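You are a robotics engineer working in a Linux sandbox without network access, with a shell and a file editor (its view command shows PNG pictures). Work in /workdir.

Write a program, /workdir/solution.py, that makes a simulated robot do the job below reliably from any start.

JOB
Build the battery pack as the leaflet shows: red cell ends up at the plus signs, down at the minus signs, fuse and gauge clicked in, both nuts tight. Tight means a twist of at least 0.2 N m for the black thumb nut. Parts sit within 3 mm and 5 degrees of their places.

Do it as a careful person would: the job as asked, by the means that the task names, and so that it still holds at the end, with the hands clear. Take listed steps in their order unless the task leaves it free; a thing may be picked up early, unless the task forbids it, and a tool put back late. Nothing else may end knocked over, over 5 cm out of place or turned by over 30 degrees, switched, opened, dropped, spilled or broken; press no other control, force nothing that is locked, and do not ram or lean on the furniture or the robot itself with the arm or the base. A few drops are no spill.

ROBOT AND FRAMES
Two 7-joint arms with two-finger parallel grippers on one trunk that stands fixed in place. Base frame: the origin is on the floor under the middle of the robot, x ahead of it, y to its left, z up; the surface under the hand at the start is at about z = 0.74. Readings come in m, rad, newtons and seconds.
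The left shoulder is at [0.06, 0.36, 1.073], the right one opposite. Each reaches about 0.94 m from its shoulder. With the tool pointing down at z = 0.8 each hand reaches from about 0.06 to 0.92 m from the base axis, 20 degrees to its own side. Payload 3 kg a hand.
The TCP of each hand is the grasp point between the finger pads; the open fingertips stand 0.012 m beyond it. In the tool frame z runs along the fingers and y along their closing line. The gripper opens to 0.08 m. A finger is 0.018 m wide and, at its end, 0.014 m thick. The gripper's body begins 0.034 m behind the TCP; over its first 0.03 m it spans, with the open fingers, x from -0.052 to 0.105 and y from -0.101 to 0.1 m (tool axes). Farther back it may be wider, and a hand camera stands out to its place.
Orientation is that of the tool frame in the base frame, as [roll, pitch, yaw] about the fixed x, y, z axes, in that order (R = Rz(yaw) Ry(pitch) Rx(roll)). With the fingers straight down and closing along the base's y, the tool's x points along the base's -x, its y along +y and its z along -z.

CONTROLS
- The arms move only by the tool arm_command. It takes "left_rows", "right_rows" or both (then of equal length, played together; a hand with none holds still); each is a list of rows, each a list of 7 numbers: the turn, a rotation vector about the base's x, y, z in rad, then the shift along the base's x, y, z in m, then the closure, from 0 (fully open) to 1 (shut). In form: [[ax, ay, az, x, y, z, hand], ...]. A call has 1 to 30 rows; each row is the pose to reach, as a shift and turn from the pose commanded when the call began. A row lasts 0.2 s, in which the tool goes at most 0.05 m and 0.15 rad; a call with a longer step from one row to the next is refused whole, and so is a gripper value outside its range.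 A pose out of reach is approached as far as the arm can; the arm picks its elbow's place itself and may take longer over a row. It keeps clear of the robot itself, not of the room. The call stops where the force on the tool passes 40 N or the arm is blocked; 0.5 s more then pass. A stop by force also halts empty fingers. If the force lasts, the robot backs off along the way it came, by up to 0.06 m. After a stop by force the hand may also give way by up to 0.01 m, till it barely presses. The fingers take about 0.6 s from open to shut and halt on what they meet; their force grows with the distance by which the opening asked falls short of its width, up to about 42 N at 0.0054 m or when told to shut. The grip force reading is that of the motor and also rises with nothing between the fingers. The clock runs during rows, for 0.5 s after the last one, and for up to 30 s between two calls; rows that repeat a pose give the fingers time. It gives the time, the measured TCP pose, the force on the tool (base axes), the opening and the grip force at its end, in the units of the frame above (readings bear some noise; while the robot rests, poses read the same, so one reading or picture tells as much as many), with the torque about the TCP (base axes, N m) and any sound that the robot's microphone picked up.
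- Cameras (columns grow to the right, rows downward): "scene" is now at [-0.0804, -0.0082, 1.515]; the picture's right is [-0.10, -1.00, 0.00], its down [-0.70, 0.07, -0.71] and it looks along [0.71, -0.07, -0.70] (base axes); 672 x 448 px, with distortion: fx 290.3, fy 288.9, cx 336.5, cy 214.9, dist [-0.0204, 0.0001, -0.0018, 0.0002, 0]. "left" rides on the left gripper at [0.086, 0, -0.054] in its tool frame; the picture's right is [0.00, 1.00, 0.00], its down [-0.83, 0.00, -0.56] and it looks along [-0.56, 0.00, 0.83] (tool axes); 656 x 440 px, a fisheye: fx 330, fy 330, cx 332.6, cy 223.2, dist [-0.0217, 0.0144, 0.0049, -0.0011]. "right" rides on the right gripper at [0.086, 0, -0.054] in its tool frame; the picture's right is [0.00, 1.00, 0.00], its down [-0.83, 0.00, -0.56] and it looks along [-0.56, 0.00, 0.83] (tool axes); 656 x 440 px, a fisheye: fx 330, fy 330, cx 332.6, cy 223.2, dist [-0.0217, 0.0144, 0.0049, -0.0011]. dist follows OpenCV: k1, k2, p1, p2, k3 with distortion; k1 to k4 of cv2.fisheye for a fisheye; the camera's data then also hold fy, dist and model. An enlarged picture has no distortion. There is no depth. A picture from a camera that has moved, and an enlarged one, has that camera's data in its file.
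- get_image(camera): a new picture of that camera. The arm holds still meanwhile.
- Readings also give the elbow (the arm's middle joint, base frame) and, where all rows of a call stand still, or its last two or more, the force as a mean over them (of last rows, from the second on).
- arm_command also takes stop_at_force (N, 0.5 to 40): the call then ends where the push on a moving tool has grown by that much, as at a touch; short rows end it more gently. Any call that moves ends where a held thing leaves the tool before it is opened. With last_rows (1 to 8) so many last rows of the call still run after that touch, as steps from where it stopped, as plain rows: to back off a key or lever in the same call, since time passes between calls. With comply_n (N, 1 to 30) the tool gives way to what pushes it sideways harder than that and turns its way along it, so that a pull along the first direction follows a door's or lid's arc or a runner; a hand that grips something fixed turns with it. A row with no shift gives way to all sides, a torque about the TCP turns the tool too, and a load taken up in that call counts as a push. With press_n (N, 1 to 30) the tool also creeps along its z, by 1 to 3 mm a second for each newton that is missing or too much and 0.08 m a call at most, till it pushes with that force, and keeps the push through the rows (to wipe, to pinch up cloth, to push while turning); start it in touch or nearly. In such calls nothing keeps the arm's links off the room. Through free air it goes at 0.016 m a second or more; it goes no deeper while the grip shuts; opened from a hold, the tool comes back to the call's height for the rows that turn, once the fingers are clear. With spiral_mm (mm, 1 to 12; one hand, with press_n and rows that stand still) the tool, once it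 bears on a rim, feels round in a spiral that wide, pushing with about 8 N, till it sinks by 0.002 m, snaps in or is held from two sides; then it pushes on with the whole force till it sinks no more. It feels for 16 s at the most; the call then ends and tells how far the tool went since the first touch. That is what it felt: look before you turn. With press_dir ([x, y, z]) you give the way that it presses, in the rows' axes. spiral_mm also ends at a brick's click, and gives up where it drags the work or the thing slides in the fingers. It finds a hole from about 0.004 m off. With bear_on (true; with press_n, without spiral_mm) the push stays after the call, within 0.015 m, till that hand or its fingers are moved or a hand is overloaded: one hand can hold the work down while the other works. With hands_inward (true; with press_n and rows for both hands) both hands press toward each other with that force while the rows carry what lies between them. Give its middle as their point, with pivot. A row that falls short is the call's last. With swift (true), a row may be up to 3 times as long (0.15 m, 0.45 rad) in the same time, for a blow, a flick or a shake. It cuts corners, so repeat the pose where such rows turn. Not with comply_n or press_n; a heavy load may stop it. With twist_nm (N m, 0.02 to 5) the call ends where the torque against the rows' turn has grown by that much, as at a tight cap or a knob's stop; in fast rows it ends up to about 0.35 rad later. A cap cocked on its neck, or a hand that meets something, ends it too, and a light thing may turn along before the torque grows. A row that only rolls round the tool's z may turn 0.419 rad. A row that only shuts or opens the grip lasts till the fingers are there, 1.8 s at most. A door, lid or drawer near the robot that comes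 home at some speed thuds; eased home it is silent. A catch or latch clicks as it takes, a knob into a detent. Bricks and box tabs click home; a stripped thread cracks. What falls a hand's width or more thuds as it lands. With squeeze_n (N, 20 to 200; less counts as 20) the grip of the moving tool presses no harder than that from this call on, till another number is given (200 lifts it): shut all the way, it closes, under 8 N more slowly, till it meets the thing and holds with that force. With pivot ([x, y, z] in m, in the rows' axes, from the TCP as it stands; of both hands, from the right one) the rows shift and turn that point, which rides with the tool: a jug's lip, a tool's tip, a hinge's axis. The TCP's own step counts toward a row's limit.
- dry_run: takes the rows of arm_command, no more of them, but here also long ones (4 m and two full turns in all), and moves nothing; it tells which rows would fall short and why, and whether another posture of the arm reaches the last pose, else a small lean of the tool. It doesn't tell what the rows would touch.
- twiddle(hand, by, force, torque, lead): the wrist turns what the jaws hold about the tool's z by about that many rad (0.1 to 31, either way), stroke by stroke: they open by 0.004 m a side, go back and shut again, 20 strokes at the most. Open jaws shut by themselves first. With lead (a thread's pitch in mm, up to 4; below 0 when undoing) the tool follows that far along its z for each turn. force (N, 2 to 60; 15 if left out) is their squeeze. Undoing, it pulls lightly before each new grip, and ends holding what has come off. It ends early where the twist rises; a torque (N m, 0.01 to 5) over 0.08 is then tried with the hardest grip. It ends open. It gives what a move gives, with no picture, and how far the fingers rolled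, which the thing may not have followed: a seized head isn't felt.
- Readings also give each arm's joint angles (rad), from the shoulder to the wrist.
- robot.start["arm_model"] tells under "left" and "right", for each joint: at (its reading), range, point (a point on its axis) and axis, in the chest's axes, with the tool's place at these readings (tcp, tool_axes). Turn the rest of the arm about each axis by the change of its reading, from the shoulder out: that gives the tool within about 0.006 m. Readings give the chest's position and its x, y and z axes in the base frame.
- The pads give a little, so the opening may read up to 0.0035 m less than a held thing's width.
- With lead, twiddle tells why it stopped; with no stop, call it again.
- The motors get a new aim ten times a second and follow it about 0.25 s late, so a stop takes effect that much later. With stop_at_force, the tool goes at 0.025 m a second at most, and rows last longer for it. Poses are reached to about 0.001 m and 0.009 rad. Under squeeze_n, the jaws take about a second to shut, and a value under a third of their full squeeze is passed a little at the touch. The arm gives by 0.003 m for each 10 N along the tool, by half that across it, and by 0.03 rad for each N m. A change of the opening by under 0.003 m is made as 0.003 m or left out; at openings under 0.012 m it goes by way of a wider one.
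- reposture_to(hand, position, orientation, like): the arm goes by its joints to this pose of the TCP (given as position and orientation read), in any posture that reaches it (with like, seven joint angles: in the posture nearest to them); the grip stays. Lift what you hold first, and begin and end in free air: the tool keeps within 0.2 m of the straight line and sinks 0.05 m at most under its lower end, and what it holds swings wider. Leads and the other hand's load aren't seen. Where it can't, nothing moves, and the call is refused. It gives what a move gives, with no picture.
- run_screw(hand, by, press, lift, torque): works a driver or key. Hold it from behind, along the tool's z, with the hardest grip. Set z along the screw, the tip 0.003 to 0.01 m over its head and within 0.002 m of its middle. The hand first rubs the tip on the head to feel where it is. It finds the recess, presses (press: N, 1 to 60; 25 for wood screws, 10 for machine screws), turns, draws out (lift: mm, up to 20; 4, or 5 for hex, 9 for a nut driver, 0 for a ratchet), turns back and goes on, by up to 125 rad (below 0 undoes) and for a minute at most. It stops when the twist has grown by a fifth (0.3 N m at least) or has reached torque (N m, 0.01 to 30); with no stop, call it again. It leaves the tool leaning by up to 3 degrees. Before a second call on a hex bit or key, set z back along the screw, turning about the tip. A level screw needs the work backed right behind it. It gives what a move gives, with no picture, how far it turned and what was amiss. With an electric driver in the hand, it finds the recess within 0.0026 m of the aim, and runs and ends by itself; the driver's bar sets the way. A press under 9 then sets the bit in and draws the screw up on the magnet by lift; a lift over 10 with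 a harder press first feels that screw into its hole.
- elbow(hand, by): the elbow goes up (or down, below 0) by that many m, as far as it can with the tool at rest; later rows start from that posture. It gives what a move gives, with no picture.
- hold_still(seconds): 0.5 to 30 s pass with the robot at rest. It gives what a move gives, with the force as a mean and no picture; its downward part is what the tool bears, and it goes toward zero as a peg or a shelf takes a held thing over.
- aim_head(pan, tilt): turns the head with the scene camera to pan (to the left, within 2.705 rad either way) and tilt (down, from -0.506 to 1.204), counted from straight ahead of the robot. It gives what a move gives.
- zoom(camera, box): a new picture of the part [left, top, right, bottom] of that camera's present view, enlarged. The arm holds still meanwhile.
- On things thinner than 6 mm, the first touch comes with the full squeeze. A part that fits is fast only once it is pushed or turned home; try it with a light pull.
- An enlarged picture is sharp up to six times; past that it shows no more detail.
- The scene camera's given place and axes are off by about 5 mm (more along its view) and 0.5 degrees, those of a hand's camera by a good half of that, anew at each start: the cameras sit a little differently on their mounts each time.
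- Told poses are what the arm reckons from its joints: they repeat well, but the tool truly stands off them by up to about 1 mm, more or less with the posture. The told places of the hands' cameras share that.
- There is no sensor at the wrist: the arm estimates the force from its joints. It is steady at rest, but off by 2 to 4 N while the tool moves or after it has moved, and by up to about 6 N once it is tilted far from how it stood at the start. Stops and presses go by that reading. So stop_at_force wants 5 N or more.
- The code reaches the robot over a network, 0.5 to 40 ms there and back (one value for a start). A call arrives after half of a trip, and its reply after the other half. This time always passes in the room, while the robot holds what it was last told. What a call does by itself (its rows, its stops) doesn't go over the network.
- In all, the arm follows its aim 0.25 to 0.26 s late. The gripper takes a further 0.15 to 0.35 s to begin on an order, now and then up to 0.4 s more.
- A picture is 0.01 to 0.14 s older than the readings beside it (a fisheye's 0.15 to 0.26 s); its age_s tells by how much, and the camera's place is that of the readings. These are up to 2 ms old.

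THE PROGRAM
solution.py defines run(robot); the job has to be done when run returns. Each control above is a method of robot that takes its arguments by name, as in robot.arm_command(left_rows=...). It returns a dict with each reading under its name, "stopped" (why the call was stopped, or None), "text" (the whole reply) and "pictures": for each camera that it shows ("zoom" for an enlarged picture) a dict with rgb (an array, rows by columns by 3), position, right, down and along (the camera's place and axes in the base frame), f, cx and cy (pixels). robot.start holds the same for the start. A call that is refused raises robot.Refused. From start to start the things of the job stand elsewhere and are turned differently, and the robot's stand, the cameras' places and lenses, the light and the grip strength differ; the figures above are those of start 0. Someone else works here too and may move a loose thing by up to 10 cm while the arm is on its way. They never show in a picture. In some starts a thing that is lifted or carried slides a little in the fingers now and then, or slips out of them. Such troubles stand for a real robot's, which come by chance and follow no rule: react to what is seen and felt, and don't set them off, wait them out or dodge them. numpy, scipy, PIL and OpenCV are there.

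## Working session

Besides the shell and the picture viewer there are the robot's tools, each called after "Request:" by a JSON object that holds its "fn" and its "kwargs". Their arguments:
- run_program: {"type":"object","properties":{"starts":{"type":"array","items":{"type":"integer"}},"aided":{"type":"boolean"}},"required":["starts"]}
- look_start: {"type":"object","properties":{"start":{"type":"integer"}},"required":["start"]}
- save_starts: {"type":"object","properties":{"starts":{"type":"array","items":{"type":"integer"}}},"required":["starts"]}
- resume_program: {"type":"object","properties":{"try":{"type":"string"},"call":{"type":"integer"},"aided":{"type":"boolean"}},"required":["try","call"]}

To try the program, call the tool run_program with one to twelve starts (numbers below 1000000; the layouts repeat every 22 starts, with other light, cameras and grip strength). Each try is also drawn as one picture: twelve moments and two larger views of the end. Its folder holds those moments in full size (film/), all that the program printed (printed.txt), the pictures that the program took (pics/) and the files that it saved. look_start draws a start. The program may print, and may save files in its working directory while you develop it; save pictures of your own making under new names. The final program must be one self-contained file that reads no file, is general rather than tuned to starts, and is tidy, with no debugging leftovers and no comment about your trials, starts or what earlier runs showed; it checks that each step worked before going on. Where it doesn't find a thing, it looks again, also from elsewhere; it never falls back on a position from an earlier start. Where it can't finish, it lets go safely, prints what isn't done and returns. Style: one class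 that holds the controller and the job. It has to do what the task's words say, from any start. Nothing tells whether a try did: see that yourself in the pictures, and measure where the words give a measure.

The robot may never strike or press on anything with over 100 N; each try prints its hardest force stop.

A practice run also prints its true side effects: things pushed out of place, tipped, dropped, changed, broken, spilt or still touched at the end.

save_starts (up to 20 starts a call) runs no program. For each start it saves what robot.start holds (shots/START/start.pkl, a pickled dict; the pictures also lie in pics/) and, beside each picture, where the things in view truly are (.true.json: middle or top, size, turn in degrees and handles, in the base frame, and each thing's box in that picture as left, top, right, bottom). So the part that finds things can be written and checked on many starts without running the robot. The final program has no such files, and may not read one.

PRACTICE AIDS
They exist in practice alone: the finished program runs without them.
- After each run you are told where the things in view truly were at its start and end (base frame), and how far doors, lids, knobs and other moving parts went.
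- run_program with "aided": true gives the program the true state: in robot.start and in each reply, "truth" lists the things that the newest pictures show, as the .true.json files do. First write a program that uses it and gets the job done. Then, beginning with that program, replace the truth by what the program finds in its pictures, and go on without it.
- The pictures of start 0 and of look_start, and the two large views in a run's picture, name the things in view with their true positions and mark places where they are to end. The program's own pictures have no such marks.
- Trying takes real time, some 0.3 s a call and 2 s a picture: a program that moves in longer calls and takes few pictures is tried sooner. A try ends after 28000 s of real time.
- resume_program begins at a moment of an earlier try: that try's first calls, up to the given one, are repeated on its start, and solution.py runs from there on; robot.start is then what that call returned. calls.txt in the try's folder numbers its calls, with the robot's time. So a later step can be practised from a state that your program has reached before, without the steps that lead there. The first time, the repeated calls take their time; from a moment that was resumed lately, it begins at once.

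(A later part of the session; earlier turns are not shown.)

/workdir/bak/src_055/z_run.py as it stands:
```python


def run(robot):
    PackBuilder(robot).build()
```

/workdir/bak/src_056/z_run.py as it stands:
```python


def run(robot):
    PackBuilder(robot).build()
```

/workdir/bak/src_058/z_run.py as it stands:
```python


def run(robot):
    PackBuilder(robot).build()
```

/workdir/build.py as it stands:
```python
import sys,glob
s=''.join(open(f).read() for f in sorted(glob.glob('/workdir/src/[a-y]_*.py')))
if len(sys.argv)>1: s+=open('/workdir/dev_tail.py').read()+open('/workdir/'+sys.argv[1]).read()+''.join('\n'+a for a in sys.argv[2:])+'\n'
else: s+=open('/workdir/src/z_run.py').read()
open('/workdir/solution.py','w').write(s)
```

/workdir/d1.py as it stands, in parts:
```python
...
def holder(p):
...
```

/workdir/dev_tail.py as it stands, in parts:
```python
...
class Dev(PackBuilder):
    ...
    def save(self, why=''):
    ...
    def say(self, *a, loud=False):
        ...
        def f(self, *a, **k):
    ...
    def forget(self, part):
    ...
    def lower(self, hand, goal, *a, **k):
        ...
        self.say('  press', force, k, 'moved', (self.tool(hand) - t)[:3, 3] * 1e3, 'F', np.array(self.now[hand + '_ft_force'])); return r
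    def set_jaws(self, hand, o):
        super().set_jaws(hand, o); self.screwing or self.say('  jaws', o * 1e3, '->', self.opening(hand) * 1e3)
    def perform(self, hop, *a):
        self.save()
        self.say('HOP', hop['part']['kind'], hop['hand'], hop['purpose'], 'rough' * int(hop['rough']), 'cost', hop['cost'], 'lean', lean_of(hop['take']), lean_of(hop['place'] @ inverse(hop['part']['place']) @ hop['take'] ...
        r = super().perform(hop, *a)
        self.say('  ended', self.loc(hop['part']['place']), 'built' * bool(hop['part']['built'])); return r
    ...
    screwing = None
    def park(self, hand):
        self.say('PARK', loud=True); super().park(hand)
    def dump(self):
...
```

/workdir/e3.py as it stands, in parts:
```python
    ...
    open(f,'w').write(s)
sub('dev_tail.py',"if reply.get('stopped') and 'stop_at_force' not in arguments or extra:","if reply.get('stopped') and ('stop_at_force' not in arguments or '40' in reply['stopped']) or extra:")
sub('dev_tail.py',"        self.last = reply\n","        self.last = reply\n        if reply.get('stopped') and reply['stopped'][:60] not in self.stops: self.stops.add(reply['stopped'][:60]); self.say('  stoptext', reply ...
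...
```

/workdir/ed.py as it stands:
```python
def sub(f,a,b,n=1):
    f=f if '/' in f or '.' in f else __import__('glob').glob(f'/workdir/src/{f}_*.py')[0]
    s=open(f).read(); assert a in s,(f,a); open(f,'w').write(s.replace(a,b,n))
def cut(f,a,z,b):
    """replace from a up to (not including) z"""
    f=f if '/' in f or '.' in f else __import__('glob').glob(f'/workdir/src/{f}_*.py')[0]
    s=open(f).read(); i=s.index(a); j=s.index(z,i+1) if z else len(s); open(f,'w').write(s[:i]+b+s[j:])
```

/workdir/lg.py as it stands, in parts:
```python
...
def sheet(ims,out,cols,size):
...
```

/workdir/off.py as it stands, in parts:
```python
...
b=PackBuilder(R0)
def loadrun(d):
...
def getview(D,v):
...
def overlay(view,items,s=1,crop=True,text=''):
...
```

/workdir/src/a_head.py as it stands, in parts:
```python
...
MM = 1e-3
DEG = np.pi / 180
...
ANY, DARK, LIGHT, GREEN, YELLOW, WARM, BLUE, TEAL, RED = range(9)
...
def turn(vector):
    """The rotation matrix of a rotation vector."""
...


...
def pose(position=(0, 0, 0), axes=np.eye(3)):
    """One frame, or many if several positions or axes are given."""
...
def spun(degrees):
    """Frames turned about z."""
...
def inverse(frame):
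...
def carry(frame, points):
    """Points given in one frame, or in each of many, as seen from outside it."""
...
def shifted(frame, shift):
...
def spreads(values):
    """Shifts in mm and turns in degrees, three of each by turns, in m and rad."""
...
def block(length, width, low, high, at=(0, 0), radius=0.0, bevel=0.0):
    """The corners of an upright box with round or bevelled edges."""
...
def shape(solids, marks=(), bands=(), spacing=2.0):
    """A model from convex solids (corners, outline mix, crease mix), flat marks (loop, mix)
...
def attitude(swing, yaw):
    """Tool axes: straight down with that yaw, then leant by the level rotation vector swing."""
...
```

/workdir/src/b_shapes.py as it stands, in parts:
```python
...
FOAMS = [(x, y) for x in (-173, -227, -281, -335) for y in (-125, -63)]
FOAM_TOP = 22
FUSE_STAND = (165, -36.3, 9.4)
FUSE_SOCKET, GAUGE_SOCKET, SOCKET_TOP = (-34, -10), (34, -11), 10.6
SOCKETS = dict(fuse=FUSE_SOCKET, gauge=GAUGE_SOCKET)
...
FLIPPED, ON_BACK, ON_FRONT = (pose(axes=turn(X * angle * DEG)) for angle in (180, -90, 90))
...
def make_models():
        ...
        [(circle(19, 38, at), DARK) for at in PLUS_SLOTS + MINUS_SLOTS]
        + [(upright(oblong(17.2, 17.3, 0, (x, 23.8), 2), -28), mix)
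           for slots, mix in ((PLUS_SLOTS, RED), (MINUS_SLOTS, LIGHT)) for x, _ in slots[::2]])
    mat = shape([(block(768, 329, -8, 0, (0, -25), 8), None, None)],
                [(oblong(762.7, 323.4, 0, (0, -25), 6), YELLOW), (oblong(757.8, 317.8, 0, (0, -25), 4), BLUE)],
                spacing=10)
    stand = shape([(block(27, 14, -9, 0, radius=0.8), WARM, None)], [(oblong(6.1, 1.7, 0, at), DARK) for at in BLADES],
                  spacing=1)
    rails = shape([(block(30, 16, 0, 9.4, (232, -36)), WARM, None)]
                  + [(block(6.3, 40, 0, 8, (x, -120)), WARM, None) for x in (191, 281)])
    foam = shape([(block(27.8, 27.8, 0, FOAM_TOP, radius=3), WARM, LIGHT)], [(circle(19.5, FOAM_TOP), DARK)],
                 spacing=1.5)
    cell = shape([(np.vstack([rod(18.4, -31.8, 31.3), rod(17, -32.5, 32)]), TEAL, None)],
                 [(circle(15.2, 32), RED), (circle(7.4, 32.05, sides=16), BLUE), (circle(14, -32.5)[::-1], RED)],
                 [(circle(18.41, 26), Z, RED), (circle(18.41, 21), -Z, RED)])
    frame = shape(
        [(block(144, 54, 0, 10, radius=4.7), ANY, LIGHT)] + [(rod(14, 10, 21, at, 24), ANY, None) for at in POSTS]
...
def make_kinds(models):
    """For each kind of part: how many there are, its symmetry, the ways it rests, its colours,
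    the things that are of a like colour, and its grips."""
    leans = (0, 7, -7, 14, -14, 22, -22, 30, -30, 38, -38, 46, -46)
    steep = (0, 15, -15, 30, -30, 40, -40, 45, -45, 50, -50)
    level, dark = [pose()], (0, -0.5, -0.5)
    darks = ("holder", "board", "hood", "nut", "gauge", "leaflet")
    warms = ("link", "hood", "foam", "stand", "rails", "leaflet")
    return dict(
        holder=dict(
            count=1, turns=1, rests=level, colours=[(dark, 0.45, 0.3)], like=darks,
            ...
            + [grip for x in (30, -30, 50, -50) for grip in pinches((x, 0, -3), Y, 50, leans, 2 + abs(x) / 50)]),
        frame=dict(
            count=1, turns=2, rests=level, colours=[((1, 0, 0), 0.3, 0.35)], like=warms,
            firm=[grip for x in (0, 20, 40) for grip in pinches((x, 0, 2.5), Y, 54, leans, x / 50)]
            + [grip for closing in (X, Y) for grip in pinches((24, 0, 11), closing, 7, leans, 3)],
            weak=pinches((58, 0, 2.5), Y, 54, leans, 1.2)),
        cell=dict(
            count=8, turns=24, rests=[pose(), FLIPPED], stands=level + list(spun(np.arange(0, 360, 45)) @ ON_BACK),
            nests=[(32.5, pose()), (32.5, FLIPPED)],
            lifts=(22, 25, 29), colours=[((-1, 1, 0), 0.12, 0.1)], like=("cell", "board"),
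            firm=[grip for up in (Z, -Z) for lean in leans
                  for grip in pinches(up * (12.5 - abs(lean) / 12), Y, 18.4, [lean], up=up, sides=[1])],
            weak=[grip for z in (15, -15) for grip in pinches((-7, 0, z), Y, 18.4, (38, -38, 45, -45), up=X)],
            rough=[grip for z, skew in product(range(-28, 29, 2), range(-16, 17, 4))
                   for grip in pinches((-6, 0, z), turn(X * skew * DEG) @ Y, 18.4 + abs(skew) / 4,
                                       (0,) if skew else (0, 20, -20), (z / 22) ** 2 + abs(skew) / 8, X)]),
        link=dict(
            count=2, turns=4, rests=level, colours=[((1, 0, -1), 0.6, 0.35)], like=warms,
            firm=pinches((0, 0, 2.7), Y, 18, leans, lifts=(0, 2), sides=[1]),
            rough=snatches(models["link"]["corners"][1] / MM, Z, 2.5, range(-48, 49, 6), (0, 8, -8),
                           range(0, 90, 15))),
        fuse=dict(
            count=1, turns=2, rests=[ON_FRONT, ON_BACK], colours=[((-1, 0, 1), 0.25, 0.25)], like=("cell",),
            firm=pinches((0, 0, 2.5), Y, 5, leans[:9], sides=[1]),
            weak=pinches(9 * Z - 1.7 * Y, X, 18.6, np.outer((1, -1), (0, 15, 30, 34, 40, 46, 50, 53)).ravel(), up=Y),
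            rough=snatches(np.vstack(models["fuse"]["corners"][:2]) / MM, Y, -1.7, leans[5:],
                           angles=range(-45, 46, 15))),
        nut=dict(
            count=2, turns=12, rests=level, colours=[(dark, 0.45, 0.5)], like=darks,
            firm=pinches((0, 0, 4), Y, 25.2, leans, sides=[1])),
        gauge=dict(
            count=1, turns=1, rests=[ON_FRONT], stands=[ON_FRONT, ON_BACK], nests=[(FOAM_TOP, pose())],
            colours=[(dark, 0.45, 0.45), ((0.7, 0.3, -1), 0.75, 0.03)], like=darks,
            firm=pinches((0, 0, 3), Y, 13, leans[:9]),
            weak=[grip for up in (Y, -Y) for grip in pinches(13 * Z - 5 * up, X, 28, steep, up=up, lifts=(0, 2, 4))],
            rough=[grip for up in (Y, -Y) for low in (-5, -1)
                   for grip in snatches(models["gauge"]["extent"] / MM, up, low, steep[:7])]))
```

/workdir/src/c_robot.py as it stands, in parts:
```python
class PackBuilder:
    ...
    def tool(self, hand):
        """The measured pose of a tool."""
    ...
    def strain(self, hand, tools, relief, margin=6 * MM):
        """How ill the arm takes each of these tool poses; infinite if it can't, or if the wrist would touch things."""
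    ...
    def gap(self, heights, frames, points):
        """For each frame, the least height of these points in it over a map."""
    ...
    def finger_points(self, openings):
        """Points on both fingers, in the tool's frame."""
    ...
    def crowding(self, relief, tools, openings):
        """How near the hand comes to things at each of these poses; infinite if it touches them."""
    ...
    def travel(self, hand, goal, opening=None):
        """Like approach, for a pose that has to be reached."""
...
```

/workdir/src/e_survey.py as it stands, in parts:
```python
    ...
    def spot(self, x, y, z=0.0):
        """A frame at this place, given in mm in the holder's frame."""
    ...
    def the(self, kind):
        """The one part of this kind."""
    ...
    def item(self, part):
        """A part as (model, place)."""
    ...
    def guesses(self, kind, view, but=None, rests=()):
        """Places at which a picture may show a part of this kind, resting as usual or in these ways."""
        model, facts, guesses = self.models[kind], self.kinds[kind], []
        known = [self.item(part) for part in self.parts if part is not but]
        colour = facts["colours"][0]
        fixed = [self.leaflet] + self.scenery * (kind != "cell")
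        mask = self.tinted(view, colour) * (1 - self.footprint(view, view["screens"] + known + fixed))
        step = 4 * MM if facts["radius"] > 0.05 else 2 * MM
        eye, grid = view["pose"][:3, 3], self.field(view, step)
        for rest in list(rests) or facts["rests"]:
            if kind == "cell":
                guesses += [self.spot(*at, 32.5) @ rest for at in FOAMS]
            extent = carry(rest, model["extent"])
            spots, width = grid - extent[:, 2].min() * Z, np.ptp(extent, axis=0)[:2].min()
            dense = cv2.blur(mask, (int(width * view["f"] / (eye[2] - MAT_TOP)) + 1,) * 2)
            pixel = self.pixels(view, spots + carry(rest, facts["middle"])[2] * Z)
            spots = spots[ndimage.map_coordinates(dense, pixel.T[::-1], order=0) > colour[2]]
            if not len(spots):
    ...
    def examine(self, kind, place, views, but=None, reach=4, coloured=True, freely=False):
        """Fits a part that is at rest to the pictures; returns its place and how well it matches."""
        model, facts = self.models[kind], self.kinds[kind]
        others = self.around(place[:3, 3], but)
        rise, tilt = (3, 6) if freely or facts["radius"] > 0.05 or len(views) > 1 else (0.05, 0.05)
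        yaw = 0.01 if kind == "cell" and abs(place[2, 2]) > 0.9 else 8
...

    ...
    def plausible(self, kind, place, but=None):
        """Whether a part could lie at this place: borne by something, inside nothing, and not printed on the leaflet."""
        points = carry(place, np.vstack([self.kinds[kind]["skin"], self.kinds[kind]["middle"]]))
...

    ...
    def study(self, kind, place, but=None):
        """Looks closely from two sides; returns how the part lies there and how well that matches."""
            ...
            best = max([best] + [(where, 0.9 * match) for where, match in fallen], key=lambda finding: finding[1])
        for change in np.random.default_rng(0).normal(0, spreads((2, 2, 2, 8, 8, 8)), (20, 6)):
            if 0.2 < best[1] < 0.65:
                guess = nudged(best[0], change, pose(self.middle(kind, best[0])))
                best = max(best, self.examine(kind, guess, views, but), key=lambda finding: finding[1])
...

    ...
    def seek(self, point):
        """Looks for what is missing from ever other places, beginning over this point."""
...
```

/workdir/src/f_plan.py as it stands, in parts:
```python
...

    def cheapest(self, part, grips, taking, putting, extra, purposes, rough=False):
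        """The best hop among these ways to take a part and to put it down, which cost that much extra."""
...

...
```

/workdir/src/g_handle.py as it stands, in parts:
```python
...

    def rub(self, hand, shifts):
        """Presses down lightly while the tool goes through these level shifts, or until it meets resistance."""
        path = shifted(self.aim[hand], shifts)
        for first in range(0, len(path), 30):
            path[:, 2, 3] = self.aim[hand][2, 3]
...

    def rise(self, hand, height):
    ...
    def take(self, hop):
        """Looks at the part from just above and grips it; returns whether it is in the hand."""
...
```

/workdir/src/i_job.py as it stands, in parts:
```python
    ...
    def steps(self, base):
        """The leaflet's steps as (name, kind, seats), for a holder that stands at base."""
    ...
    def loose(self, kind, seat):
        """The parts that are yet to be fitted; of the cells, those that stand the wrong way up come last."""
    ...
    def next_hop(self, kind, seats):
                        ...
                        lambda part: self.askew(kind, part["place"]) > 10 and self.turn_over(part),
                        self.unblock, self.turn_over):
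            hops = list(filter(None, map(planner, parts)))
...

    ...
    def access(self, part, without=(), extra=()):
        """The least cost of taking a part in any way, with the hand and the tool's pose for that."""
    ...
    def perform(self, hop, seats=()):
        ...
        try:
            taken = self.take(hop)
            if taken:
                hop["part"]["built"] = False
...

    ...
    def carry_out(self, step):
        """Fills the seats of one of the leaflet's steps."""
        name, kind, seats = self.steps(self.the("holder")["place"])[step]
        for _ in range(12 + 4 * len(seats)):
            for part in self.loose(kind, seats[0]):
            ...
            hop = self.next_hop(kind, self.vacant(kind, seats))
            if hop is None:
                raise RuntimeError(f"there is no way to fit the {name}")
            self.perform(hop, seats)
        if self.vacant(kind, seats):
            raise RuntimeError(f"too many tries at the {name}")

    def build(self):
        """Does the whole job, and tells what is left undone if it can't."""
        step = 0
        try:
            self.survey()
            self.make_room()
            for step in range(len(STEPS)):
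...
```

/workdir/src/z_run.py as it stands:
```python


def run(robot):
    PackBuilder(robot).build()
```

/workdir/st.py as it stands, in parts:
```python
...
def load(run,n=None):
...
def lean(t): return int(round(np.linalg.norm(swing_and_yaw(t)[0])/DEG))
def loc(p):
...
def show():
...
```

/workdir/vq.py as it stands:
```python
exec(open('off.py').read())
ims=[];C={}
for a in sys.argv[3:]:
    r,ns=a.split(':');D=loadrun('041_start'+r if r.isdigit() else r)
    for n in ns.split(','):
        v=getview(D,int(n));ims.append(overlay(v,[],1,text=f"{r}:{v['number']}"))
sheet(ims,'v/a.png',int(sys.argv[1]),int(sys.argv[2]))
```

```bash
cd /workdir && export OMP_NUM_THREADS=1; cat > g8.py <<'EOF'
exec(open('st.py').read())
for run,s in (('058_start87',87),('054_start38',38)):
    load(run,0);show()
    T=json.load(open(f'shots/{s}/pics/000_scene.true.json'))
    T=T if isinstance(T,list) else T.get('things',T)
    for t in T:
        if 'gauge' in str(t) or 'nut' in str(t): print(t, (carry(inverse(b.holder),np.array(t.get('middle',[0,0,0])))*1e3).round())
EOF
python g8.py; python vq.py 4 400 058_start87:18,20,23,25,50,56,58,68
```

```text
hood [337.1  68.9   0. ] tilt 0.0 yaw -65.5
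board [ 301.8 -145.2    7.3] tilt 4.9 yaw -22.1
frame [-211.7   46.9    0. ] tilt 0.0 yaw 92.0
cell [-334.7  -63.7   32. ] tilt 0.0 yaw 90.0
cell [-226.9  -63.1   32.5] tilt 0.0 yaw 90.0
cell [-279.8   15.9   32.5] tilt 0.0 yaw 90.0
cell [-164.1 -159.8   32.5] tilt 0.0 yaw 90.0
cell [-172.2  -63.    32. ] tilt 0.0 yaw 90.0
cell [-280.8 -125.9   32. ] tilt 0.0 yaw 90.0
cell [-331.7  -99.    32.5] tilt 0.0 yaw 90.0
link [119.3 -86.9   0. ] tilt 0.0 yaw 163.5
link [-100.3  -98.9    0. ] tilt 0.0 yaw 166.4
nut [295.3 -37.1   0. ] tilt 0.0 yaw 94.1
nut [433.6  32.2  -8.1] tilt 0.0 yaw 105.0
cell [-226.6 -125.    31.7] tilt 0.7 yaw 7.8
fuse [181.4  11.4   2.6] tilt 90.0 yaw 84.7
gauge [105.2 185.5   6. ] tilt 17.3 yaw 177.8
{'name': 'gauge module', 'centre': [0.638, -0.182, 0.76], 'size': [0.028, 0.013, 0.02], 'yaw': -90.0, 'tilt': 0, 'foot_top_z': [0.75, 0.77], 'box': [402, 205, 413, 211]} [  49. -675. -748.]
{'name': 'black thumb nut', 'centre': [0.638, -0.246, 0.756], 'size': [0.026, 0.026, 0.017], 'yaw': -90.0, 'tilt': 0, 'foot_top_z': [0.748, 0.765], 'box': [424, 205, 433, 214]} [  49. -675. -748.]
hood [288.6  87.   -0. ] tilt 0.0 yaw -72.8
board [ 254.4 -144.4    6.4] tilt 14.5 yaw 1.4
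frame [-208.3   47.7    0. ] tilt 0.0 yaw -144.5
cell [-334.9  -62.4   32. ] tilt 0.0 yaw 89.9
cell [-216.1  -86.9   32.5] tilt 0.0 yaw 89.9
cell [-280.7  -62.8   32.5] tilt 0.0 yaw 89.9
cell [-383.  -144.7   32.5] tilt 0.0 yaw 89.9
cell [-173.   -62.6   32. ] tilt 0.0 yaw 89.9
cell [-169.2 -167.    32.5] tilt 0.0 yaw 89.9
cell [-281.1 -125.    32.5] tilt 0.0 yaw 0.0
cell [-227.  -124.8   32. ] tilt 0.0 yaw 89.9
link [ 76.4 -95.5  -0. ] tilt 0.0 yaw 135.8
link [ -94.8 -122.8   -0. ] tilt 0.0 yaw 127.4
nut [270.1 -72.7  -0. ] tilt 0.0 yaw 87.5
nut [418.   65.4  -7.9] tilt 0.0 yaw 103.2
fuse [174.7  -7.7   2.6] tilt 90.0 yaw -106.7
gauge [ 45.  162.9  31.9] tilt 39.7 yaw -3.7
{'name': 'gauge module', 'centre': [0.553, -0.441, 0.752], 'size': [0.028, 0.013, 0.02], 'yaw': 127.0, 'tilt': 75, 'foot_top_z': [0.738, 0.766], 'box': [442, 221, 451, 227]} [ -50. -676. -748.]
{'name': 'black thumb nut', 'centre': [0.602, -0.32, 0.756], 'size': [0.026, 0.026, 0.017], 'yaw': 114.0, 'tilt': 0, 'foot_top_z': [0.748, 0.765], 'box': [405, 211, 413, 218]} [ -50. -676. -748.]
```

View /workdir/v/a.png

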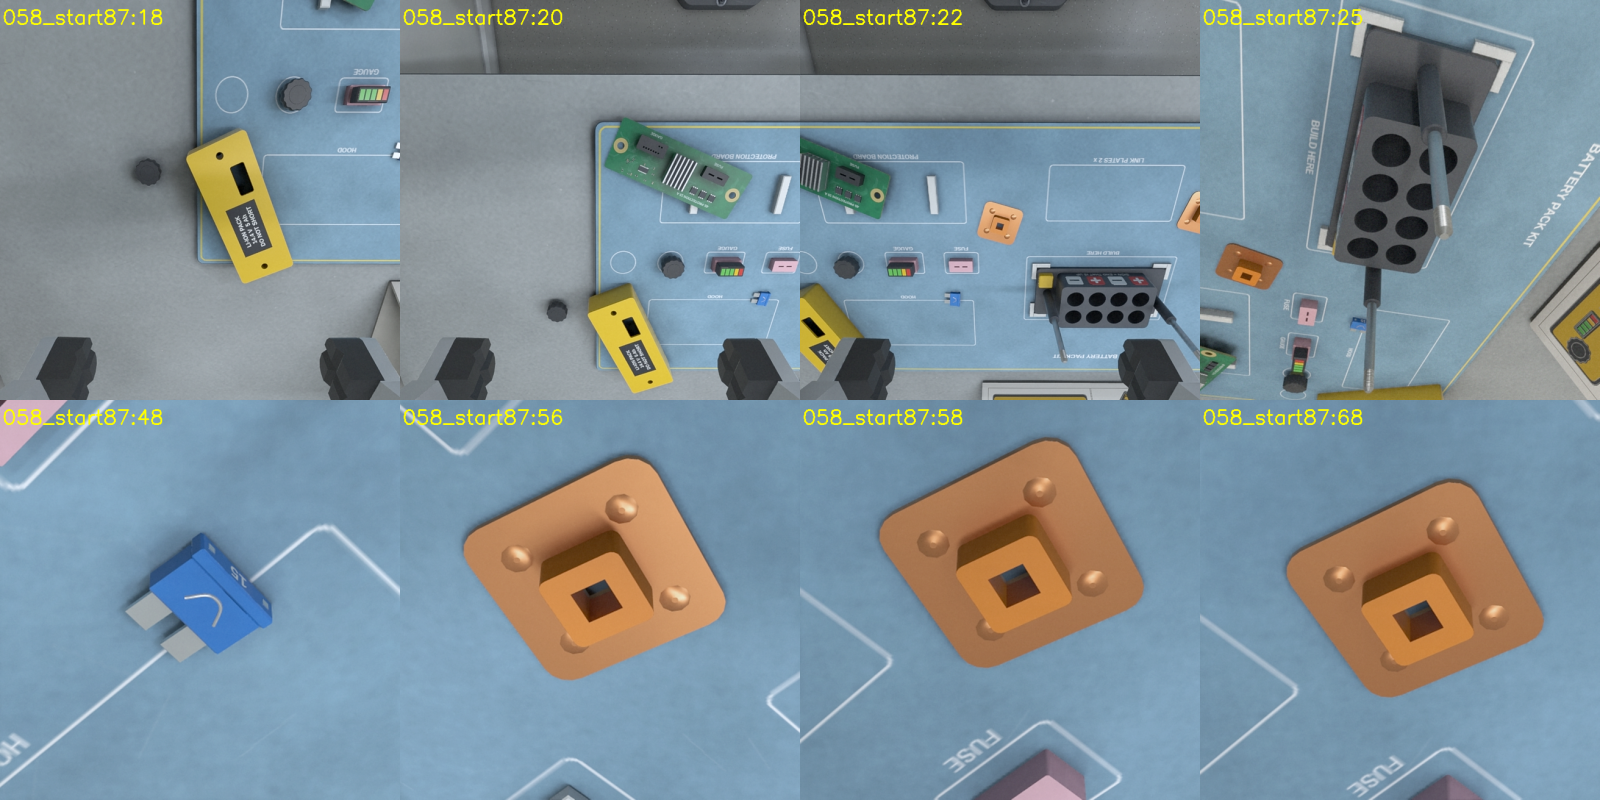

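```bash
cd /workdir && export OMP_NUM_THREADS=1; cat > g9.py <<'EOF'
exec(open('st.py').read())
import glob,re,collections
L=collections.defaultdict(list)
for r in sorted(glob.glob('runs/04[6-9]_start*')+glob.glob('runs/05[2-8]_start*')):
    try: load(r[5:],0)
    except Exception as e: continue
    s=int(r.split('start')[1]);f=lambda k:' '.join(str((inverse(b.holder)@p['place'])[:3,3].__mul__(1e3).round().astype(int)) for p in b.parts if p['kind']==k)
    L[s%22].append(f"{s}: g{f('gauge')} f{f('fuse')}")
for k in sorted(L): print(k,' | '.join(L[k]))
EOF
python g9.py; ls shots
```

```text
0 66: g[424 -70  -1] f[203 -68   3] | 88: g[423 -70  -2] f[203 -68   3]
1 67: g[268 113   6] f[128  81   3] | 89: g[268 113   6] f[127  82   3]
2 68: g[400 -23   2] f[200 -16   3] | 90: g[400 -23   2] f[200 -16   3]
3 69: g[379 -69   6] f[190 -75   3] | 91: g[379 -69   6] f[190 -74   3] | 91: g[380 -69   6] f[190 -74   3]
4 70: g[389 -80   6] f[212  -6   3] | 70: g[34 -9 91] f[-35  -8  91] | 70: g[34 -9 91] f[-35  -8  91] | 70: g[34 -9 91] f[-35  -8  91] | 92: g[388 -81   6] f[212  -6   3]
5 71: g[392 -69   5] f[125 -41   3] | 93: g[392 -69   5] f[125 -41   3]
6 72: g[348  98   6] f[128 -71   3] | 94: g[348  97   6] f[127 -72   3]
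7 73: g[433 -54  -2] f[219  36   3] | 95: g[432 -54  -2] f[219  36   3]
8 74: g[341  24   6] f[197 -27   3] | 96: g[342  24   6] f[197 -27   3]
9 75: g[248 149   4] f[140 -36   3] | 97: g[248 149   4] f[141 -35   3]
10 76: g[400 -35   2] f[171  47   3] | 98: g[400 -34   2] f[171  46   3]
11 11: g[453 -34  -2] f[171 111   3] | 33: g[453 -35  -1] f[170 113   3] | 55: g[453 -35  -1] f[170 111   3] | 77: g[454 -35  -1] f[171 112   3]
12 12: g[245   0   6] f[162  34   3] | 34: g[245   0   6] f[162  34   3] | 56: g f | 78: g[245   0   6] f[162  34   3]
13 13: g[317 -16   6] f[128 -66   3] | 35: g[316 -16   6] f[128 -66   3] | 57: g f | 57: g[316 -16   6] f[128 -66   3] | 79: g[316 -16   6] f[128 -66   3]
14 14: g[ 381 -112    6] f[151 127   3] | 36: g[ 381 -112    6] f[152 128   3] | 58: g[ 382 -112    6] f[152 127   3] | 58: g[ 382 -112    6] f[152 127   3] | 80: g[ 381 -112    6] f[153 128   3]
15 15: g[ 364 -127    6] f[200  78   3] | 37: g[ 364 -128    6] f[200  79   3] | 59: g[ 364 -128    6] f[200  77   3] | 81: g[ 364 -128    6] f[200  78   3]
16 16: g[ 393 -124    1] f[175  -8   3] | 38: g[ 45 163  32] f[175  -8   3] | 60: g[ 393 -124    3] f[175  -7   3] | 82: g[ 392 -124    4] f[175  -7   3]
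17 17: g[ 344 -102    6] f[131  45   3] | 39: g[ 344 -103    6] f[131  44   3] | 61: g[ 343 -103    6] f[131  44   3] | 83: g[ 344 -102    6] f[131  44   3]
18 18: g[449  -8  -1] f[133  -3   3] | 40: g[449  -7  -2] f[133  -2   3] | 62: g[450  -7  -1] f[132  -2   3] | 84: g[449  -7  -2] f[133  -3   3]
19 19: g[402 -96   5] f[185  84   3] | 41: g[402 -96   5] f[186  83   3] | 63: g[402 -95   5] f[184  84   3] | 85: g[402 -96   5] f[186  83   3]
20 20: g[342  50   6] f[ 212 -106    3] | 42: g[342  50   6] f[ 212 -107    3] | 64: g[342  49   6] f[ 212 -107    3] | 86: g[343  49   6] f[ 212 -107    3]
21 21: g[232 -37   9] f[182  11   3] | 43: g[232 -37   9] f[182  12   3] | 65: g[232 -37   9] f[182  12   3] | 87: g[105 185   6] f[181  11   3]
0
1
10
2
3
38
4
5
6
7
8
87
9
```

```bash
cd /workdir && export OMP_NUM_THREADS=1; for r in 052_start16 054_start38 056_start60 058_start82; do grep -E "study gauge" runs/$r/log.txt | cut -c1-200 | awk -v r=$r '{print r, $0}' | (head -3; echo ...; tail -3); done; for r in 052_start21 054_start43 056_start65; do grep -E "study gauge" runs/$r/log.txt | cut -c1-200 | awk -v r=$r '{print r, $0}' | head -5; done; cat > g10.py <<'EOF'
exec(open('st.py').read())
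run,n1,n2=sys.argv[1],int(sys.argv[2]),int(sys.argv[3])
load(run,0);D=loadrun(run);V=[getview(D,n1),getview(D,n2)];b.parts=[p for p in b.parts if p['kind']!='gauge']
load0=pickle.load(open(sorted(glob.glob('runs/058_start82/state*.pkl'),key=lambda f:int(f.split('state')[1][:-4]))[0],'rb'))
g=[p for p in load0['parts'] if p['kind']=='gauge'][0]['place'];g=b.holder@inverse(load0['holder'])@g
print(loc(g));r=b.examine('gauge',g,V);print(loc(r[0]),r[1])
it=iter(V*9);b.look=lambda *a:next(it)
ex=b.examine
def e2(*a,**k):
    r=ex(*a,**k);L.append(round(r[1],2));return r
b.examine=e2;L=[]
s=b.study('gauge',g@pose([0,0,.3]) if 0 else shifted(g,[.004,.004,0])@spun(40));print(loc(s[0]),s[1],L)
sheet([overlay(v,[('gauge',p)],1) for p in(r[0],s[0]) for v in V],'v/a.png',4,400)
EOF
grep -nE "zoom" runs/054_start38/calls.txt | sed -n 17,23p | tr '\n' ' '; python g10.py 054_start38 50 52
```

```text
052_start16 [86 139s]   study gauge [ 393.3 -124.3    1. ] tilt 87.1 yaw -148.5 0.45
...
054_start38 [52 118s]   study gauge [ 392.3 -124.1    0. ] tilt 84.5 yaw -151.0 0.37
054_start38 [61 150s]   study gauge [ -89.3 -117.5   10.2] tilt 71.6 yaw 92.8 0.16
054_start38 [68 165s]   study gauge [ 81.8 -97.4  19.4] tilt 5.4 yaw -44.0 0.16
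...
056_start60 [48 110s]   study gauge [ 393.  -123.7    3.5] tilt 74.6 yaw -142.8 0.75
...
058_start82 [50 113s]   study gauge [ 392.4 -124.4    3.5] tilt 74.6 yaw -142.8 0.79
...
052_start21 [90 148s]   study gauge [124.8 -80.    8.6] tilt 22.0 yaw 81.7 0.16
052_start21 [111 179s]   study gauge [122.2 -86.3  10.9] tilt 61.1 yaw -17.9 0.17
052_start21 [133 207s]   study gauge [-94.4 -99.   12. ] tilt 80.6 yaw 7.1 0.17
052_start21 [144 222s]   study gauge [-168.1 -124.4   27. ] tilt 0.1 yaw 90.0 0.00
052_start21 [159 244s]   study gauge [232.1 -36.9   8.7] tilt 0.5 yaw -0.0 0.73
054_start43 [48 112s]   study gauge [ 356.4 -192.5    6.2] tilt 84.7 yaw 158.0 0.19
054_start43 [56 135s]   study gauge [121.1 -95.8   4.3] tilt 89.7 yaw 164.7 0.26
054_start43 [66 158s]   study gauge [118.9 -91.2   7. ] tilt 83.4 yaw -162.5 0.16
054_start43 [77 180s]   study gauge [-98.3 -97.9  17.4] tilt 36.0 yaw -8.3 0.16
054_start43 [83 193s]   study gauge [-168.2 -122.    27. ] tilt 0.0 yaw 90.0 0.00
056_start65 [56 124s]   study gauge [121.9 -96.1  12.7] tilt 57.8 yaw 138.2 0.12
056_start65 [68 149s]   study gauge [119.1 -94.7  10.8] tilt 79.0 yaw -34.8 0.13
056_start65 [79 170s]   study gauge [-102.1  -89.8    4.9] tilt 45.3 yaw -14.7 0.38
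056_start65 [85 184s]   study gauge [-170.  -123.1   27. ] tilt 0.0 yaw 90.0 0.00
056_start65 [92 200s]   study gauge [231.9 -37.3   9.1] tilt 1.2 yaw 0.0 0.89
41:41 65.6 s zoom 44:44 101.5 s zoom 48:48 107.8 s zoom 50:50 114.3 s zoom 52:52 118.3 s zoom 54:54 136.7 s zoom 57:57 143.7 s zoom [ 392.4 -124.4    3.5] tilt 74.6 yaw -142.8
[ 392.8 -124.4    3.5] tilt 74.6 yaw -142.8 0.78576036507671
[ 392.8 -124.4    3.5] tilt 74.6 yaw -142.8 0.7859107754031996 [np.float64(0.32), np.float64(0.1), np.float64(0.32), np.float64(0.13), np.float64(0.37), np.float64(0.15), np.float64(0.14), 0.0, np.float64(0.1), np.float64(0.15), np.float64(0.2), np.float64(0.19), np.float64(0.14), np.float64(0.11), np.float64(0.29), np.float64(0.14), np.float64(0.1), np.float64(0.32), np.float64(0.13), np.float64(0.14), np.float64(0.19), 0.0, np.float64(0.16), np.float64(0.17), np.float64(0.07), np.float64(0.22), np.float64(0.09), np.float64(0.07), np.float64(0.2), np.float64(0.15), np.float64(0.16), np.float64(0.3), np.float64(0.16), np.float64(0.17), np.float64(0.37), np.float64(0.15), np.float64(0.14), np.float64(0.35), np.float64(0.13), np.float64(0.1), np.float64(0.4), np.float64(0.17), np.float64(0.14), np.float64(0.29), np.float64(0.09), np.float64(0.08), np.float64(0.23), np.float64(0.15), np.float64(0.11), np.float64(0.07), np.float64(0.12), np.float64(0.36), np.float64(0.36), np.float64(0.13), np.float64(0.71), np.float64(0.79), np.float64(0.55), np.float64(0.31), np.float64(0.31), np.float64(0.31), np.float64(0.26), np.float64(0.23), np.float64(0.22)]
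```

View /workdir/v/a.png

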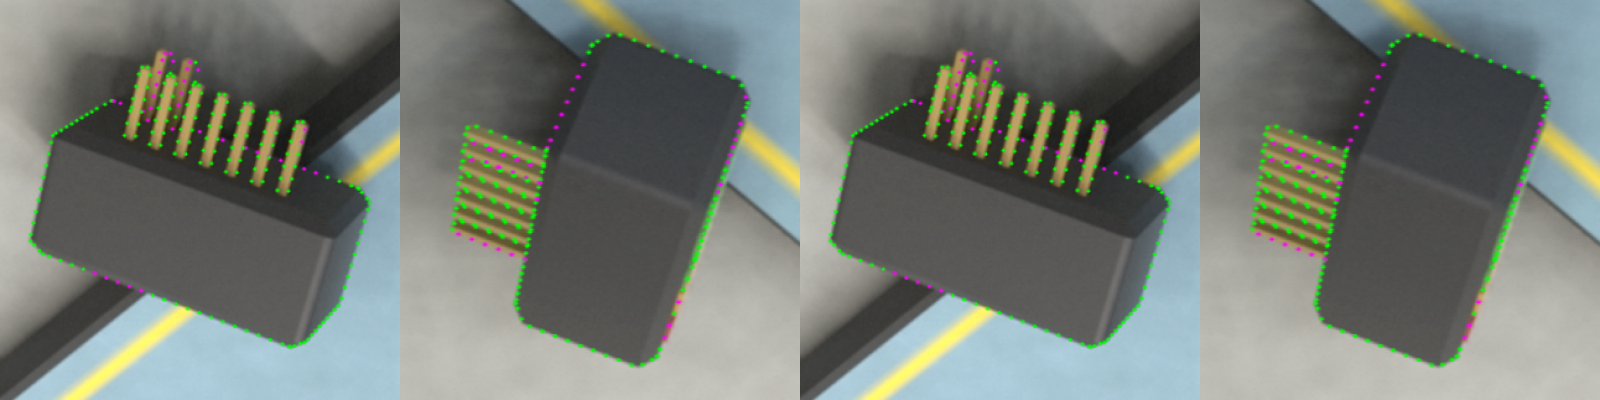

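```bash
cd /workdir && export OMP_NUM_THREADS=1; cat > /tmp/e.py <<'EOF'
exec(open('/workdir/ed.py').read())
sub('b','''FUSE_STAND = (165, -36.3, 9.4)
''','''FUSE_STAND, GAUGE_STAND = (165, -36.3, 9.4), (232, -36.6, 9.2)
''')
sub('b','''rails = shape([(block(30, 16, 0, 9.4, (232, -36)), WARM, None)]''','''rails = shape([(block(30, 16, 0, GAUGE_STAND[2], GAUGE_STAND[:2]), WARM, None)]''')
sub('b','''    """For each kind of part: how many there are, its symmetry, the ways it rests, its colours,
    the things that are of a like colour, and its grips."""''','''    """For each kind of part: how many there are, its symmetry, the ways it rests, its homes on the mat,
    its colours, the things that are of a like colour, and its grips."""''')
sub('b','''            nests=[(32.5, pose()), (32.5, FLIPPED)],
            lifts''','''            nests=[(32.5, pose()), (32.5, FLIPPED)],
            homes=[((*at, 32.5), way) for at in FOAMS for way in (pose(), FLIPPED)],
            lifts''')
sub('b','''            count=1, turns=2, rests=[ON_FRONT, ON_BACK], colours=[((-1, 0, 1), 0.25, 0.25)], like=("cell",),
''','''            count=1, turns=2, rests=[ON_FRONT, ON_BACK], homes=[(FUSE_STAND, pose())],
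            colours=[((-1, 0, 1), 0.25, 0.25)], like=("cell",),
''')
sub('b','''nests=[(FOAM_TOP, pose())],
''','''nests=[(FOAM_TOP, pose())],
            homes=[(GAUGE_STAND, way) for way in spun([0, 180])],
''')
sub('e','''        model, facts, guesses = self.models[kind], self.kinds[kind], []
''','''        model, facts = self.models[kind], self.kinds[kind]
        guesses = [self.spot(*at) @ way for at, way in facts.get("homes", ())]
''')
sub('e','''            if kind == "cell":
                guesses += [self.spot(*at, 32.5) @ rest for at in FOAMS]
''','')
sub('e','''        for change in np.random.default_rng(0).normal(0, spreads((2, 2, 2, 8, 8, 8)), (20, 6)):
            if 0.2 < best[1] < 0.65:
''','''        for count, change in enumerate(np.random.default_rng(0).normal(0, spreads((2, 2, 2, 8, 8, 8)), (60, 6))):
            if 0.18 + count / 400 < best[1] < 0.65:
''')
sub('e','''        """Whether a part could lie at this place: borne by something, inside nothing, and not printed on the leaflet."""''','''        """Whether a part could lie here: borne by something, inside nothing, and not printed on the leaflet."""''')
EOF
python /tmp/e.py; cat > g11.py <<'EOF'
exec(open('st.py').read())
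for run in sys.argv[1:]:
    load(run,0);D=loadrun(run);b.parts=[p for p in b.parts if p['kind']!='gauge']
    for v in [v for v in D['views'] if 15<v['number']<26]:
        v=getview(D,v);print(run,v['number'],[(loc(r[0])[:22],round(r[1],2)) for r in sorted((b.examine('gauge',g,[v],reach=3) for g in b.guesses('gauge',v)),key=lambda r:-r[1])[:3]])
EOF
python g11.py 058_start87 056_start65 058_start86
```

```text
058_start87 16 [('[231.2 -37.    9.2] ti', np.float64(0.86)), ('[231.3 -37.    9.2] ti', np.float64(0.68))]
058_start87 18 [('[231.3 -37.3   9.2] ti', np.float64(0.79)), ('[231.3 -37.3   9.2] ti', np.float64(0.57)), ('[386.8  -5.4  -1.6] ti', np.float64(0.4))]
058_start87 20 [('[231.6 -37.    9.2] ti', np.float64(0.66)), ('[231.6 -37.    9.2] ti', np.float64(0.59)), ('[393.5  16.2  -1.6] ti', np.float64(0.34))]
058_start87 22 [('[231.5 -36.9   9.2] ti', np.float64(0.65)), ('[231.6 -36.9   9.2] ti', np.float64(0.61)), ('[ 270.  -228.7   -1.7]', np.float64(0.0))]
058_start87 25 [('[178.8 248.4  -1.5] ti', np.float64(0.57)), ('[231.5 -38.7   9.2] ti', np.float64(0.33)), ('[221.1 273.   -1.5] ti', np.float64(0.3))]
056_start65 16 [('[232.3 -36.9   9.2] ti', np.float64(0.83)), ('[232.4 -36.9   9.2] ti', np.float64(0.62))]
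056_start65 18 [('[390.7  13.2  -1.6] ti', np.float64(0.25)), ('[232.3 -37.1   9.2] ti', np.float64(0.25)), ('[232.3 -37.1   9.2] ti', np.float64(0.21))]
056_start65 20 [('[232.5 -37.3   9.2] ti', np.float64(0.6)), ('[232.3 -37.3   9.2] ti', np.float64(0.53)), ('[ 456.1 -229.    -1.6]', np.float64(0.0))]
056_start65 22 [('[232.3 -37.2   9.2] ti', np.float64(0.6)), ('[232.3 -37.1   9.2] ti', np.float64(0.54)), ('[ 271.5 -228.8   -1.6]', np.float64(0.0))]
056_start65 25 [('[232.2 -39.3   9.2] ti', np.float64(0.6)), ('[170.3 235.7  -1.5] ti', np.float64(0.49)), ('[232.6 -39.3   9.2] ti', np.float64(0.42))]
058_start86 16 [('[227.7 -37.3   9.2] ti', np.float64(0.0)), ('[231.9 -37.1   9.2] ti', np.float64(0.0))]
058_start86 18 [('[232.9 -34.7   9.2] ti', np.float64(0.0)), ('[232.4 -34.8   9.2] ti', np.float64(0.0))]
058_start86 20 [('[342.2  49.6   6.5] ti', np.float64(0.78)), ('[347.7  62.    6.4] ti', np.float64(0.4)), ('[231.1 -34.1   9.2] ti', np.float64(0.01))]
058_start86 22 [('[342.9  49.3   6.5] ti', np.float64(0.9)), ('[351.3  48.6   6.4] ti', np.float64(0.52)), ('[344.   61.9   6.5] ti', np.float64(0.49))]
058_start86 24 [('[342.5  49.6   6.5] ti', np.float64(0.9)), ('[330.4  47.9   6.5] ti', np.float64(0.48)), ('[354.6  47.8   6.5] ti', np.float64(0.32))]
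```

```bash
cd /workdir && export OMP_NUM_THREADS=1; cat > /tmp/e.py <<'EOF'
exec(open('/workdir/ed.py').read())
sub('f','''    def cheapest(self''','''    def tow(self, part):
        """A hop in which a shut fingertip draws a part that no grip reaches over the mat, to a better place."""
        model, place = self.item(part)
        relief, points = self.relief([part]), self.kinds[part["kind"]]["skin"]
        leans, headings, yaws = np.mgrid[0:51:5, -90:91:10, -180:180:15].reshape(3, -1) * DEG
        axes = attitude(leans[:, None] * (turn(np.outer(headings, Z)) @ -Y), yaws)
        tips = carry(pose(axes=axes), self.finger_points(0.0))
        top = np.append(carry(place, model["corners"][0].mean(0))[:2], carry(place, points)[:, 2].max())
        touches, options = pose(top - tips[np.arange(len(tips)), tips[..., 2].argmin(1)], axes), []

        def ease(hand, tools):
            cost = sum(self.strain(hand, shifted(tools, up * Z), relief) for up in (0, 0.03))
            able = np.isfinite(cost)
            cost[able] += self.crowding(relief, tools[able], np.zeros(able.sum()))
            return cost

        tools = {hand: touches[np.argsort(ease(hand, touches))[:60]] for hand in self.SIDES}
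        for length, way in product((0.025, 0.05, 0.09), spun(np.arange(90, 271, 22.5))[:, :3, 0]):
            path = np.outer(np.linspace(0, length, 8), way)
            if self.gap(relief[5], shifted(place, path[1:]), points).min() > -1.5 * MM:
                costs = {hand: np.max([ease(hand, shifted(tools[hand], shift)) for shift in path], 0) for hand in tools}
                hand, end = min(costs, key=lambda hand: costs[hand].min()), shifted(place, path[-1])
                if costs[hand].min() < np.inf:
                    onward = min(40, self.access(dict(part, place=end), [part])[0]) + 100 * np.linalg.norm(end[:2, 3])
                    options.append(dict(part=part, hand=hand, take=tools[hand][costs[hand].argmin()], place=end,
                                        purpose="drag", cost=costs[hand].min() + onward))
        return min(options, key=lambda hop: hop["cost"], default=None)

    def cheapest(self''')
sub('g','''    def park(self''','''    def drag(self, hop):
        """Draws a part over the mat with a shut fingertip, and looks where it has got to."""
        part, hand = hop["part"], hop["hand"]
        self.travel(hand, shifted(hop["take"], 0.03 * Z), 0)
        self.lower(hand, shifted(hop["take"], -4 * MM * Z), 1.5 * MM, 5)
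        self.rub(hand, np.linspace(0, (hop["place"] - part["place"])[:3, 3], 30))
        part["place"] = shifted(part["place"], (self.tool(hand) - hop["take"])[:3, 3] * [1, 1, 0])
        self.rise(hand, 0.03)
        self.forget(part)

    def park(self''')
sub('i','''self.unblock, self.turn_over):''','''self.unblock, self.turn_over, self.tow):''')
sub('i','''            taken = self.take(hop)
''','''            if hop["purpose"] == "drag":
                return self.drag(hop)
            taken = self.take(hop)
''')
sub('i','''        name, kind, seats = self.steps(self.the("holder")["place"])[step]
''','''        (name, kind, seats), doubted = self.steps(self.the("holder")["place"])[step], False
''')
sub('i','''            if hop is None:
                raise RuntimeError(f"there is no way to fit the {name}")
            self.perform(hop, seats)
''','''            if hop:
                self.perform(hop, seats)
            elif doubted:
                raise RuntimeError(f"there is no way to fit the {name}")
            else:
                doubted = True
                for part in self.loose(kind, seats[0]):
                    self.forget(part)
                self.seek(self.holder[:3, 3])
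''')
sub('dev_tail.py',"""'rough' * int(hop['rough'])""","""'rough' * int(hop.get('rough', 0))""")
sub('dev_tail.py',"""    def set_jaws(self""","""    def rub(self, hand, shifts):
        t = self.tool(hand); super().rub(hand, shifts)
        self.say('  rub', 'STOP' if self.last['stopped'] else '', 'asked', shifts[-1] * 1e3, 'moved', (self.tool(hand) - t)[:3, 3] * 1e3, 'F', np.array(self.now[hand + '_ft_force']), loud=True)
    def set_jaws(self""")
EOF
python /tmp/e.py; cat > m8.py <<'EOF'
exec(open('st.py').read())
for run in('058_start77','055_start98'):
    n=load(run);f=b.the('fuse');t=time.time();h=b.tow(f);print(run,n,loc(f['place']),h['hand'],lean(h['take']),h['cost'],loc(h['place']),b.access(dict(f,place=h['place']),[f])[:2],time.time()-t)
EOF
python m8.py; tail -12 runs/058_start77/log.txt | cut -c1-200; tail -5 runs/058_start77/calls.txt;  tail -8 runs/055_start98/log.txt | cut -c1-200; tail -5 runs/055_start98/calls.txt
```

```text
058_start77 226 [106.7 105.    2.7] tilt 90.0 yaw -112.4 right 40 87.16505478371988 [142.1  69.7   2.7] tilt 90.0 yaw -112.4 (np.float64(0.6517800408844736), 'right') 1.8762216567993164
055_start98 232 [95.5 94.4  2.7] tilt 90.0 yaw 98.6 right 35 80.14257068213746 [129.9  11.2   2.6] tilt 90.0 yaw 98.6 (np.float64(0.13724757176126154), 'right') 3.031061887741089
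[217 397s]     fit fuse v 217 0.04 moved [2.5 1.6 0. ] [ 0.   0.  -0.1]
[217 397s]     fit fuse v 217 0.24 moved [1.1 1.2 0.8] [11.6 13.8 -9.5]
[217 397s] FORGET fuse [170.6 112.1   2.7] tilt 90.0 yaw 53.9
PRINT FORGET fuse [170.6 112.1   2.7] tilt 90.0 yaw 53.9
[219 401s]   elbow right 0.40 [ 0.4  0.9 -0.2  1.1  0.1  1.   0.3] tool moved 0.20
[225 408s]   study fuse [106.7 105.    3. ] tilt 89.0 yaw -112.4 0.66
[225 408s]   now fuse [106.7 105.    2.7] tilt 90.0 yaw -112.4 missing []
PRINT   now fuse [106.7 105.    2.7] tilt 90.0 yaw -112.4 missing []
[225 408s]   ended [170.6 112.1   2.7] tilt 90.0 yaw 53.9 
PRINT Stopped: there is no way to fit the fuse. Not done: fuse, gauge, hood, thumb nuts.
[226 418s] STATE 226 end
PRINT real 698 sim 418 calls 226 room (0.076, 191) offset [1.3 1.3 0.4]
222 405.6 s arm_command
223 405.6 s zoom
224 408.2 s arm_command
225 408.2 s zoom
226 418.5 s arm_command
[231 427s]   study fuse [95.5 94.4  2.3] tilt 89.6 yaw 98.6 0.82
[231 427s]   now fuse [95.5 94.4  2.7] tilt 90.0 yaw 98.6 missing []
PRINT   now fuse [95.5 94.4  2.7] tilt 90.0 yaw 98.6 missing []
[231 427s]   ended [171.1  46.4   2.7] tilt 90.0 yaw 98.5 
PRINT Stopped: there is no way to fit the fuse. Not done: fuse, gauge, hood, thumb nuts.
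[231 427s]   route right True [1.3, 1.1, 1.0, 1.6, 1.3, 1.1, 1.1, 1.0, 1.0, 2.0, 1.5, 1.2, 1.9, 1.9, 1.6, 2.2, 2.0, 1.8, 1.8, 1.6, 1.5, 2.5, 2.2, 2.0, 1.0]
[232 435s] STATE 232 end
PRINT real 596 sim 435 calls 232 room (0.117, 192) offset [-0.   1.1  0.1]
228 424.6 s arm_command
229 426.1 s elbow
230 427.2 s arm_command
231 427.2 s zoom
232 435.4 s arm_command
```

```bash
cd /workdir && export OMP_NUM_THREADS=1; cat > r1.py <<'EOF'
def run(robot):
    t = robot.start['time']
    state = min({418.5: '058_start77/state226', 435.4: '055_start98/state232'}.items(), key=lambda k: abs(k[0] - t))[1]
    b = Dev(robot, f'/workdir/runs/{state}.pkl')
    try: b.carry_out(6)
    except Exception: print(traceback.format_exc()[-1200:])
    b.save('end'); b.dump()
EOF
python build.py r1.py
```

```text
(no output)
```

Request:
{"fn": "resume_program", "kwargs": {"try": "058_start77", "call": 226}}

```text
start 77: the program ran to its end; ended at 586 s after 107 calls; force stops 0; side effects: none; picture: runs/060_start77/film.png
truly, at the start (base frame, m): pack cell middle [0.6, 0.425, 0.78], turned 14.0 degrees; pack cell middle [0.65, 0.331, 0.78], turned -90.0 degrees; pack cell middle [0.65, 0.277, 0.78], turned -90.0 degrees; pack cell middle [0.595, 0.158, 0.78], turned 22.0 degrees; pack cell middle [0.712, 0.385, 0.78], turned -90.0 degrees; pack cell middle [0.712, 0.331, 0.78], turned -90.0 degrees; pack cell middle [0.712, 0.277, 0.78], turned -90.0 degrees; pack cell middle [0.712, 0.223, 0.78], turned -90.0 degrees; cell frame middle [0.784, 0.321, 0.758], turned 71.0 degrees; link plate middle [0.885, 0.228, 0.753], turned 3.0 degrees; link plate middle [0.751, 0.175, 0.753], turned -86.0 degrees; protection board middle [0.668, -0.192, 0.763],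 turned -70.0 degrees; pack hood middle [0.806, -0.311, 0.764], turned 7.0 degrees; pack fuse middle [0.888, -0.119, 0.751], turned 144.0 degrees; gauge module middle [0.741, -0.406, 0.746], turned 16.0 degrees; black thumb nut middle [0.768, -0.232, 0.756], turned 76.0 degrees
truly, at the end (base frame, m): pack cell middle [0.787, 0.087, 0.786], turned -77.0 degrees; pack cell middle [0.788, 0.015, 0.786], turned -149.0 degrees; pack cell middle [0.764, 0.014, 0.786], turned -121.0 degrees; pack cell middle [0.763, 0.087, 0.786], turned -69.0 degrees; pack cell middle [0.763, 0.062, 0.786], turned -121.0 degrees; pack cell middle [0.764, 0.039, 0.786], turned -121.0 degrees; pack cell middle [0.788, 0.039, 0.786], turned -121.0 degrees; pack cell middle [0.787, 0.063, 0.786], turned -91.0 degrees; cell frame middle [0.776, 0.051, 0.818], turned 90.0 degrees; link plate middle [0.776, 0.075, 0.824], turned 0.0 degrees; link plate middle [0.776, 0.026, 0.824], turned -90.0 degrees; protection board middle [0.776, 0.05, 0.836], turned -90.0 degrees; pack hood middle [0.806, -0.311, 0.764], turned 7.0 degrees; pack fuse middle [0.766, 0.084, 0.842], turned 90.0 degrees; gauge module middle [0.741, -0.406, 0.746], turned 16.0 degrees; black thumb nut middle [0.768, -0.232, 0.756], turned 76.0 degrees
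[230]   rub  asked [-35.4 -35.4   0. ] moved [-34.8 -34.2  -0.5] F [2.9 2.9 7.8]
[231] FORGET fuse [140.7  70.2   2.7] tilt 90.0 yaw -112.4
[241]   now fuse [140.5  70.3   2.7] tilt 90.0 yaw -112.7 missing []
```

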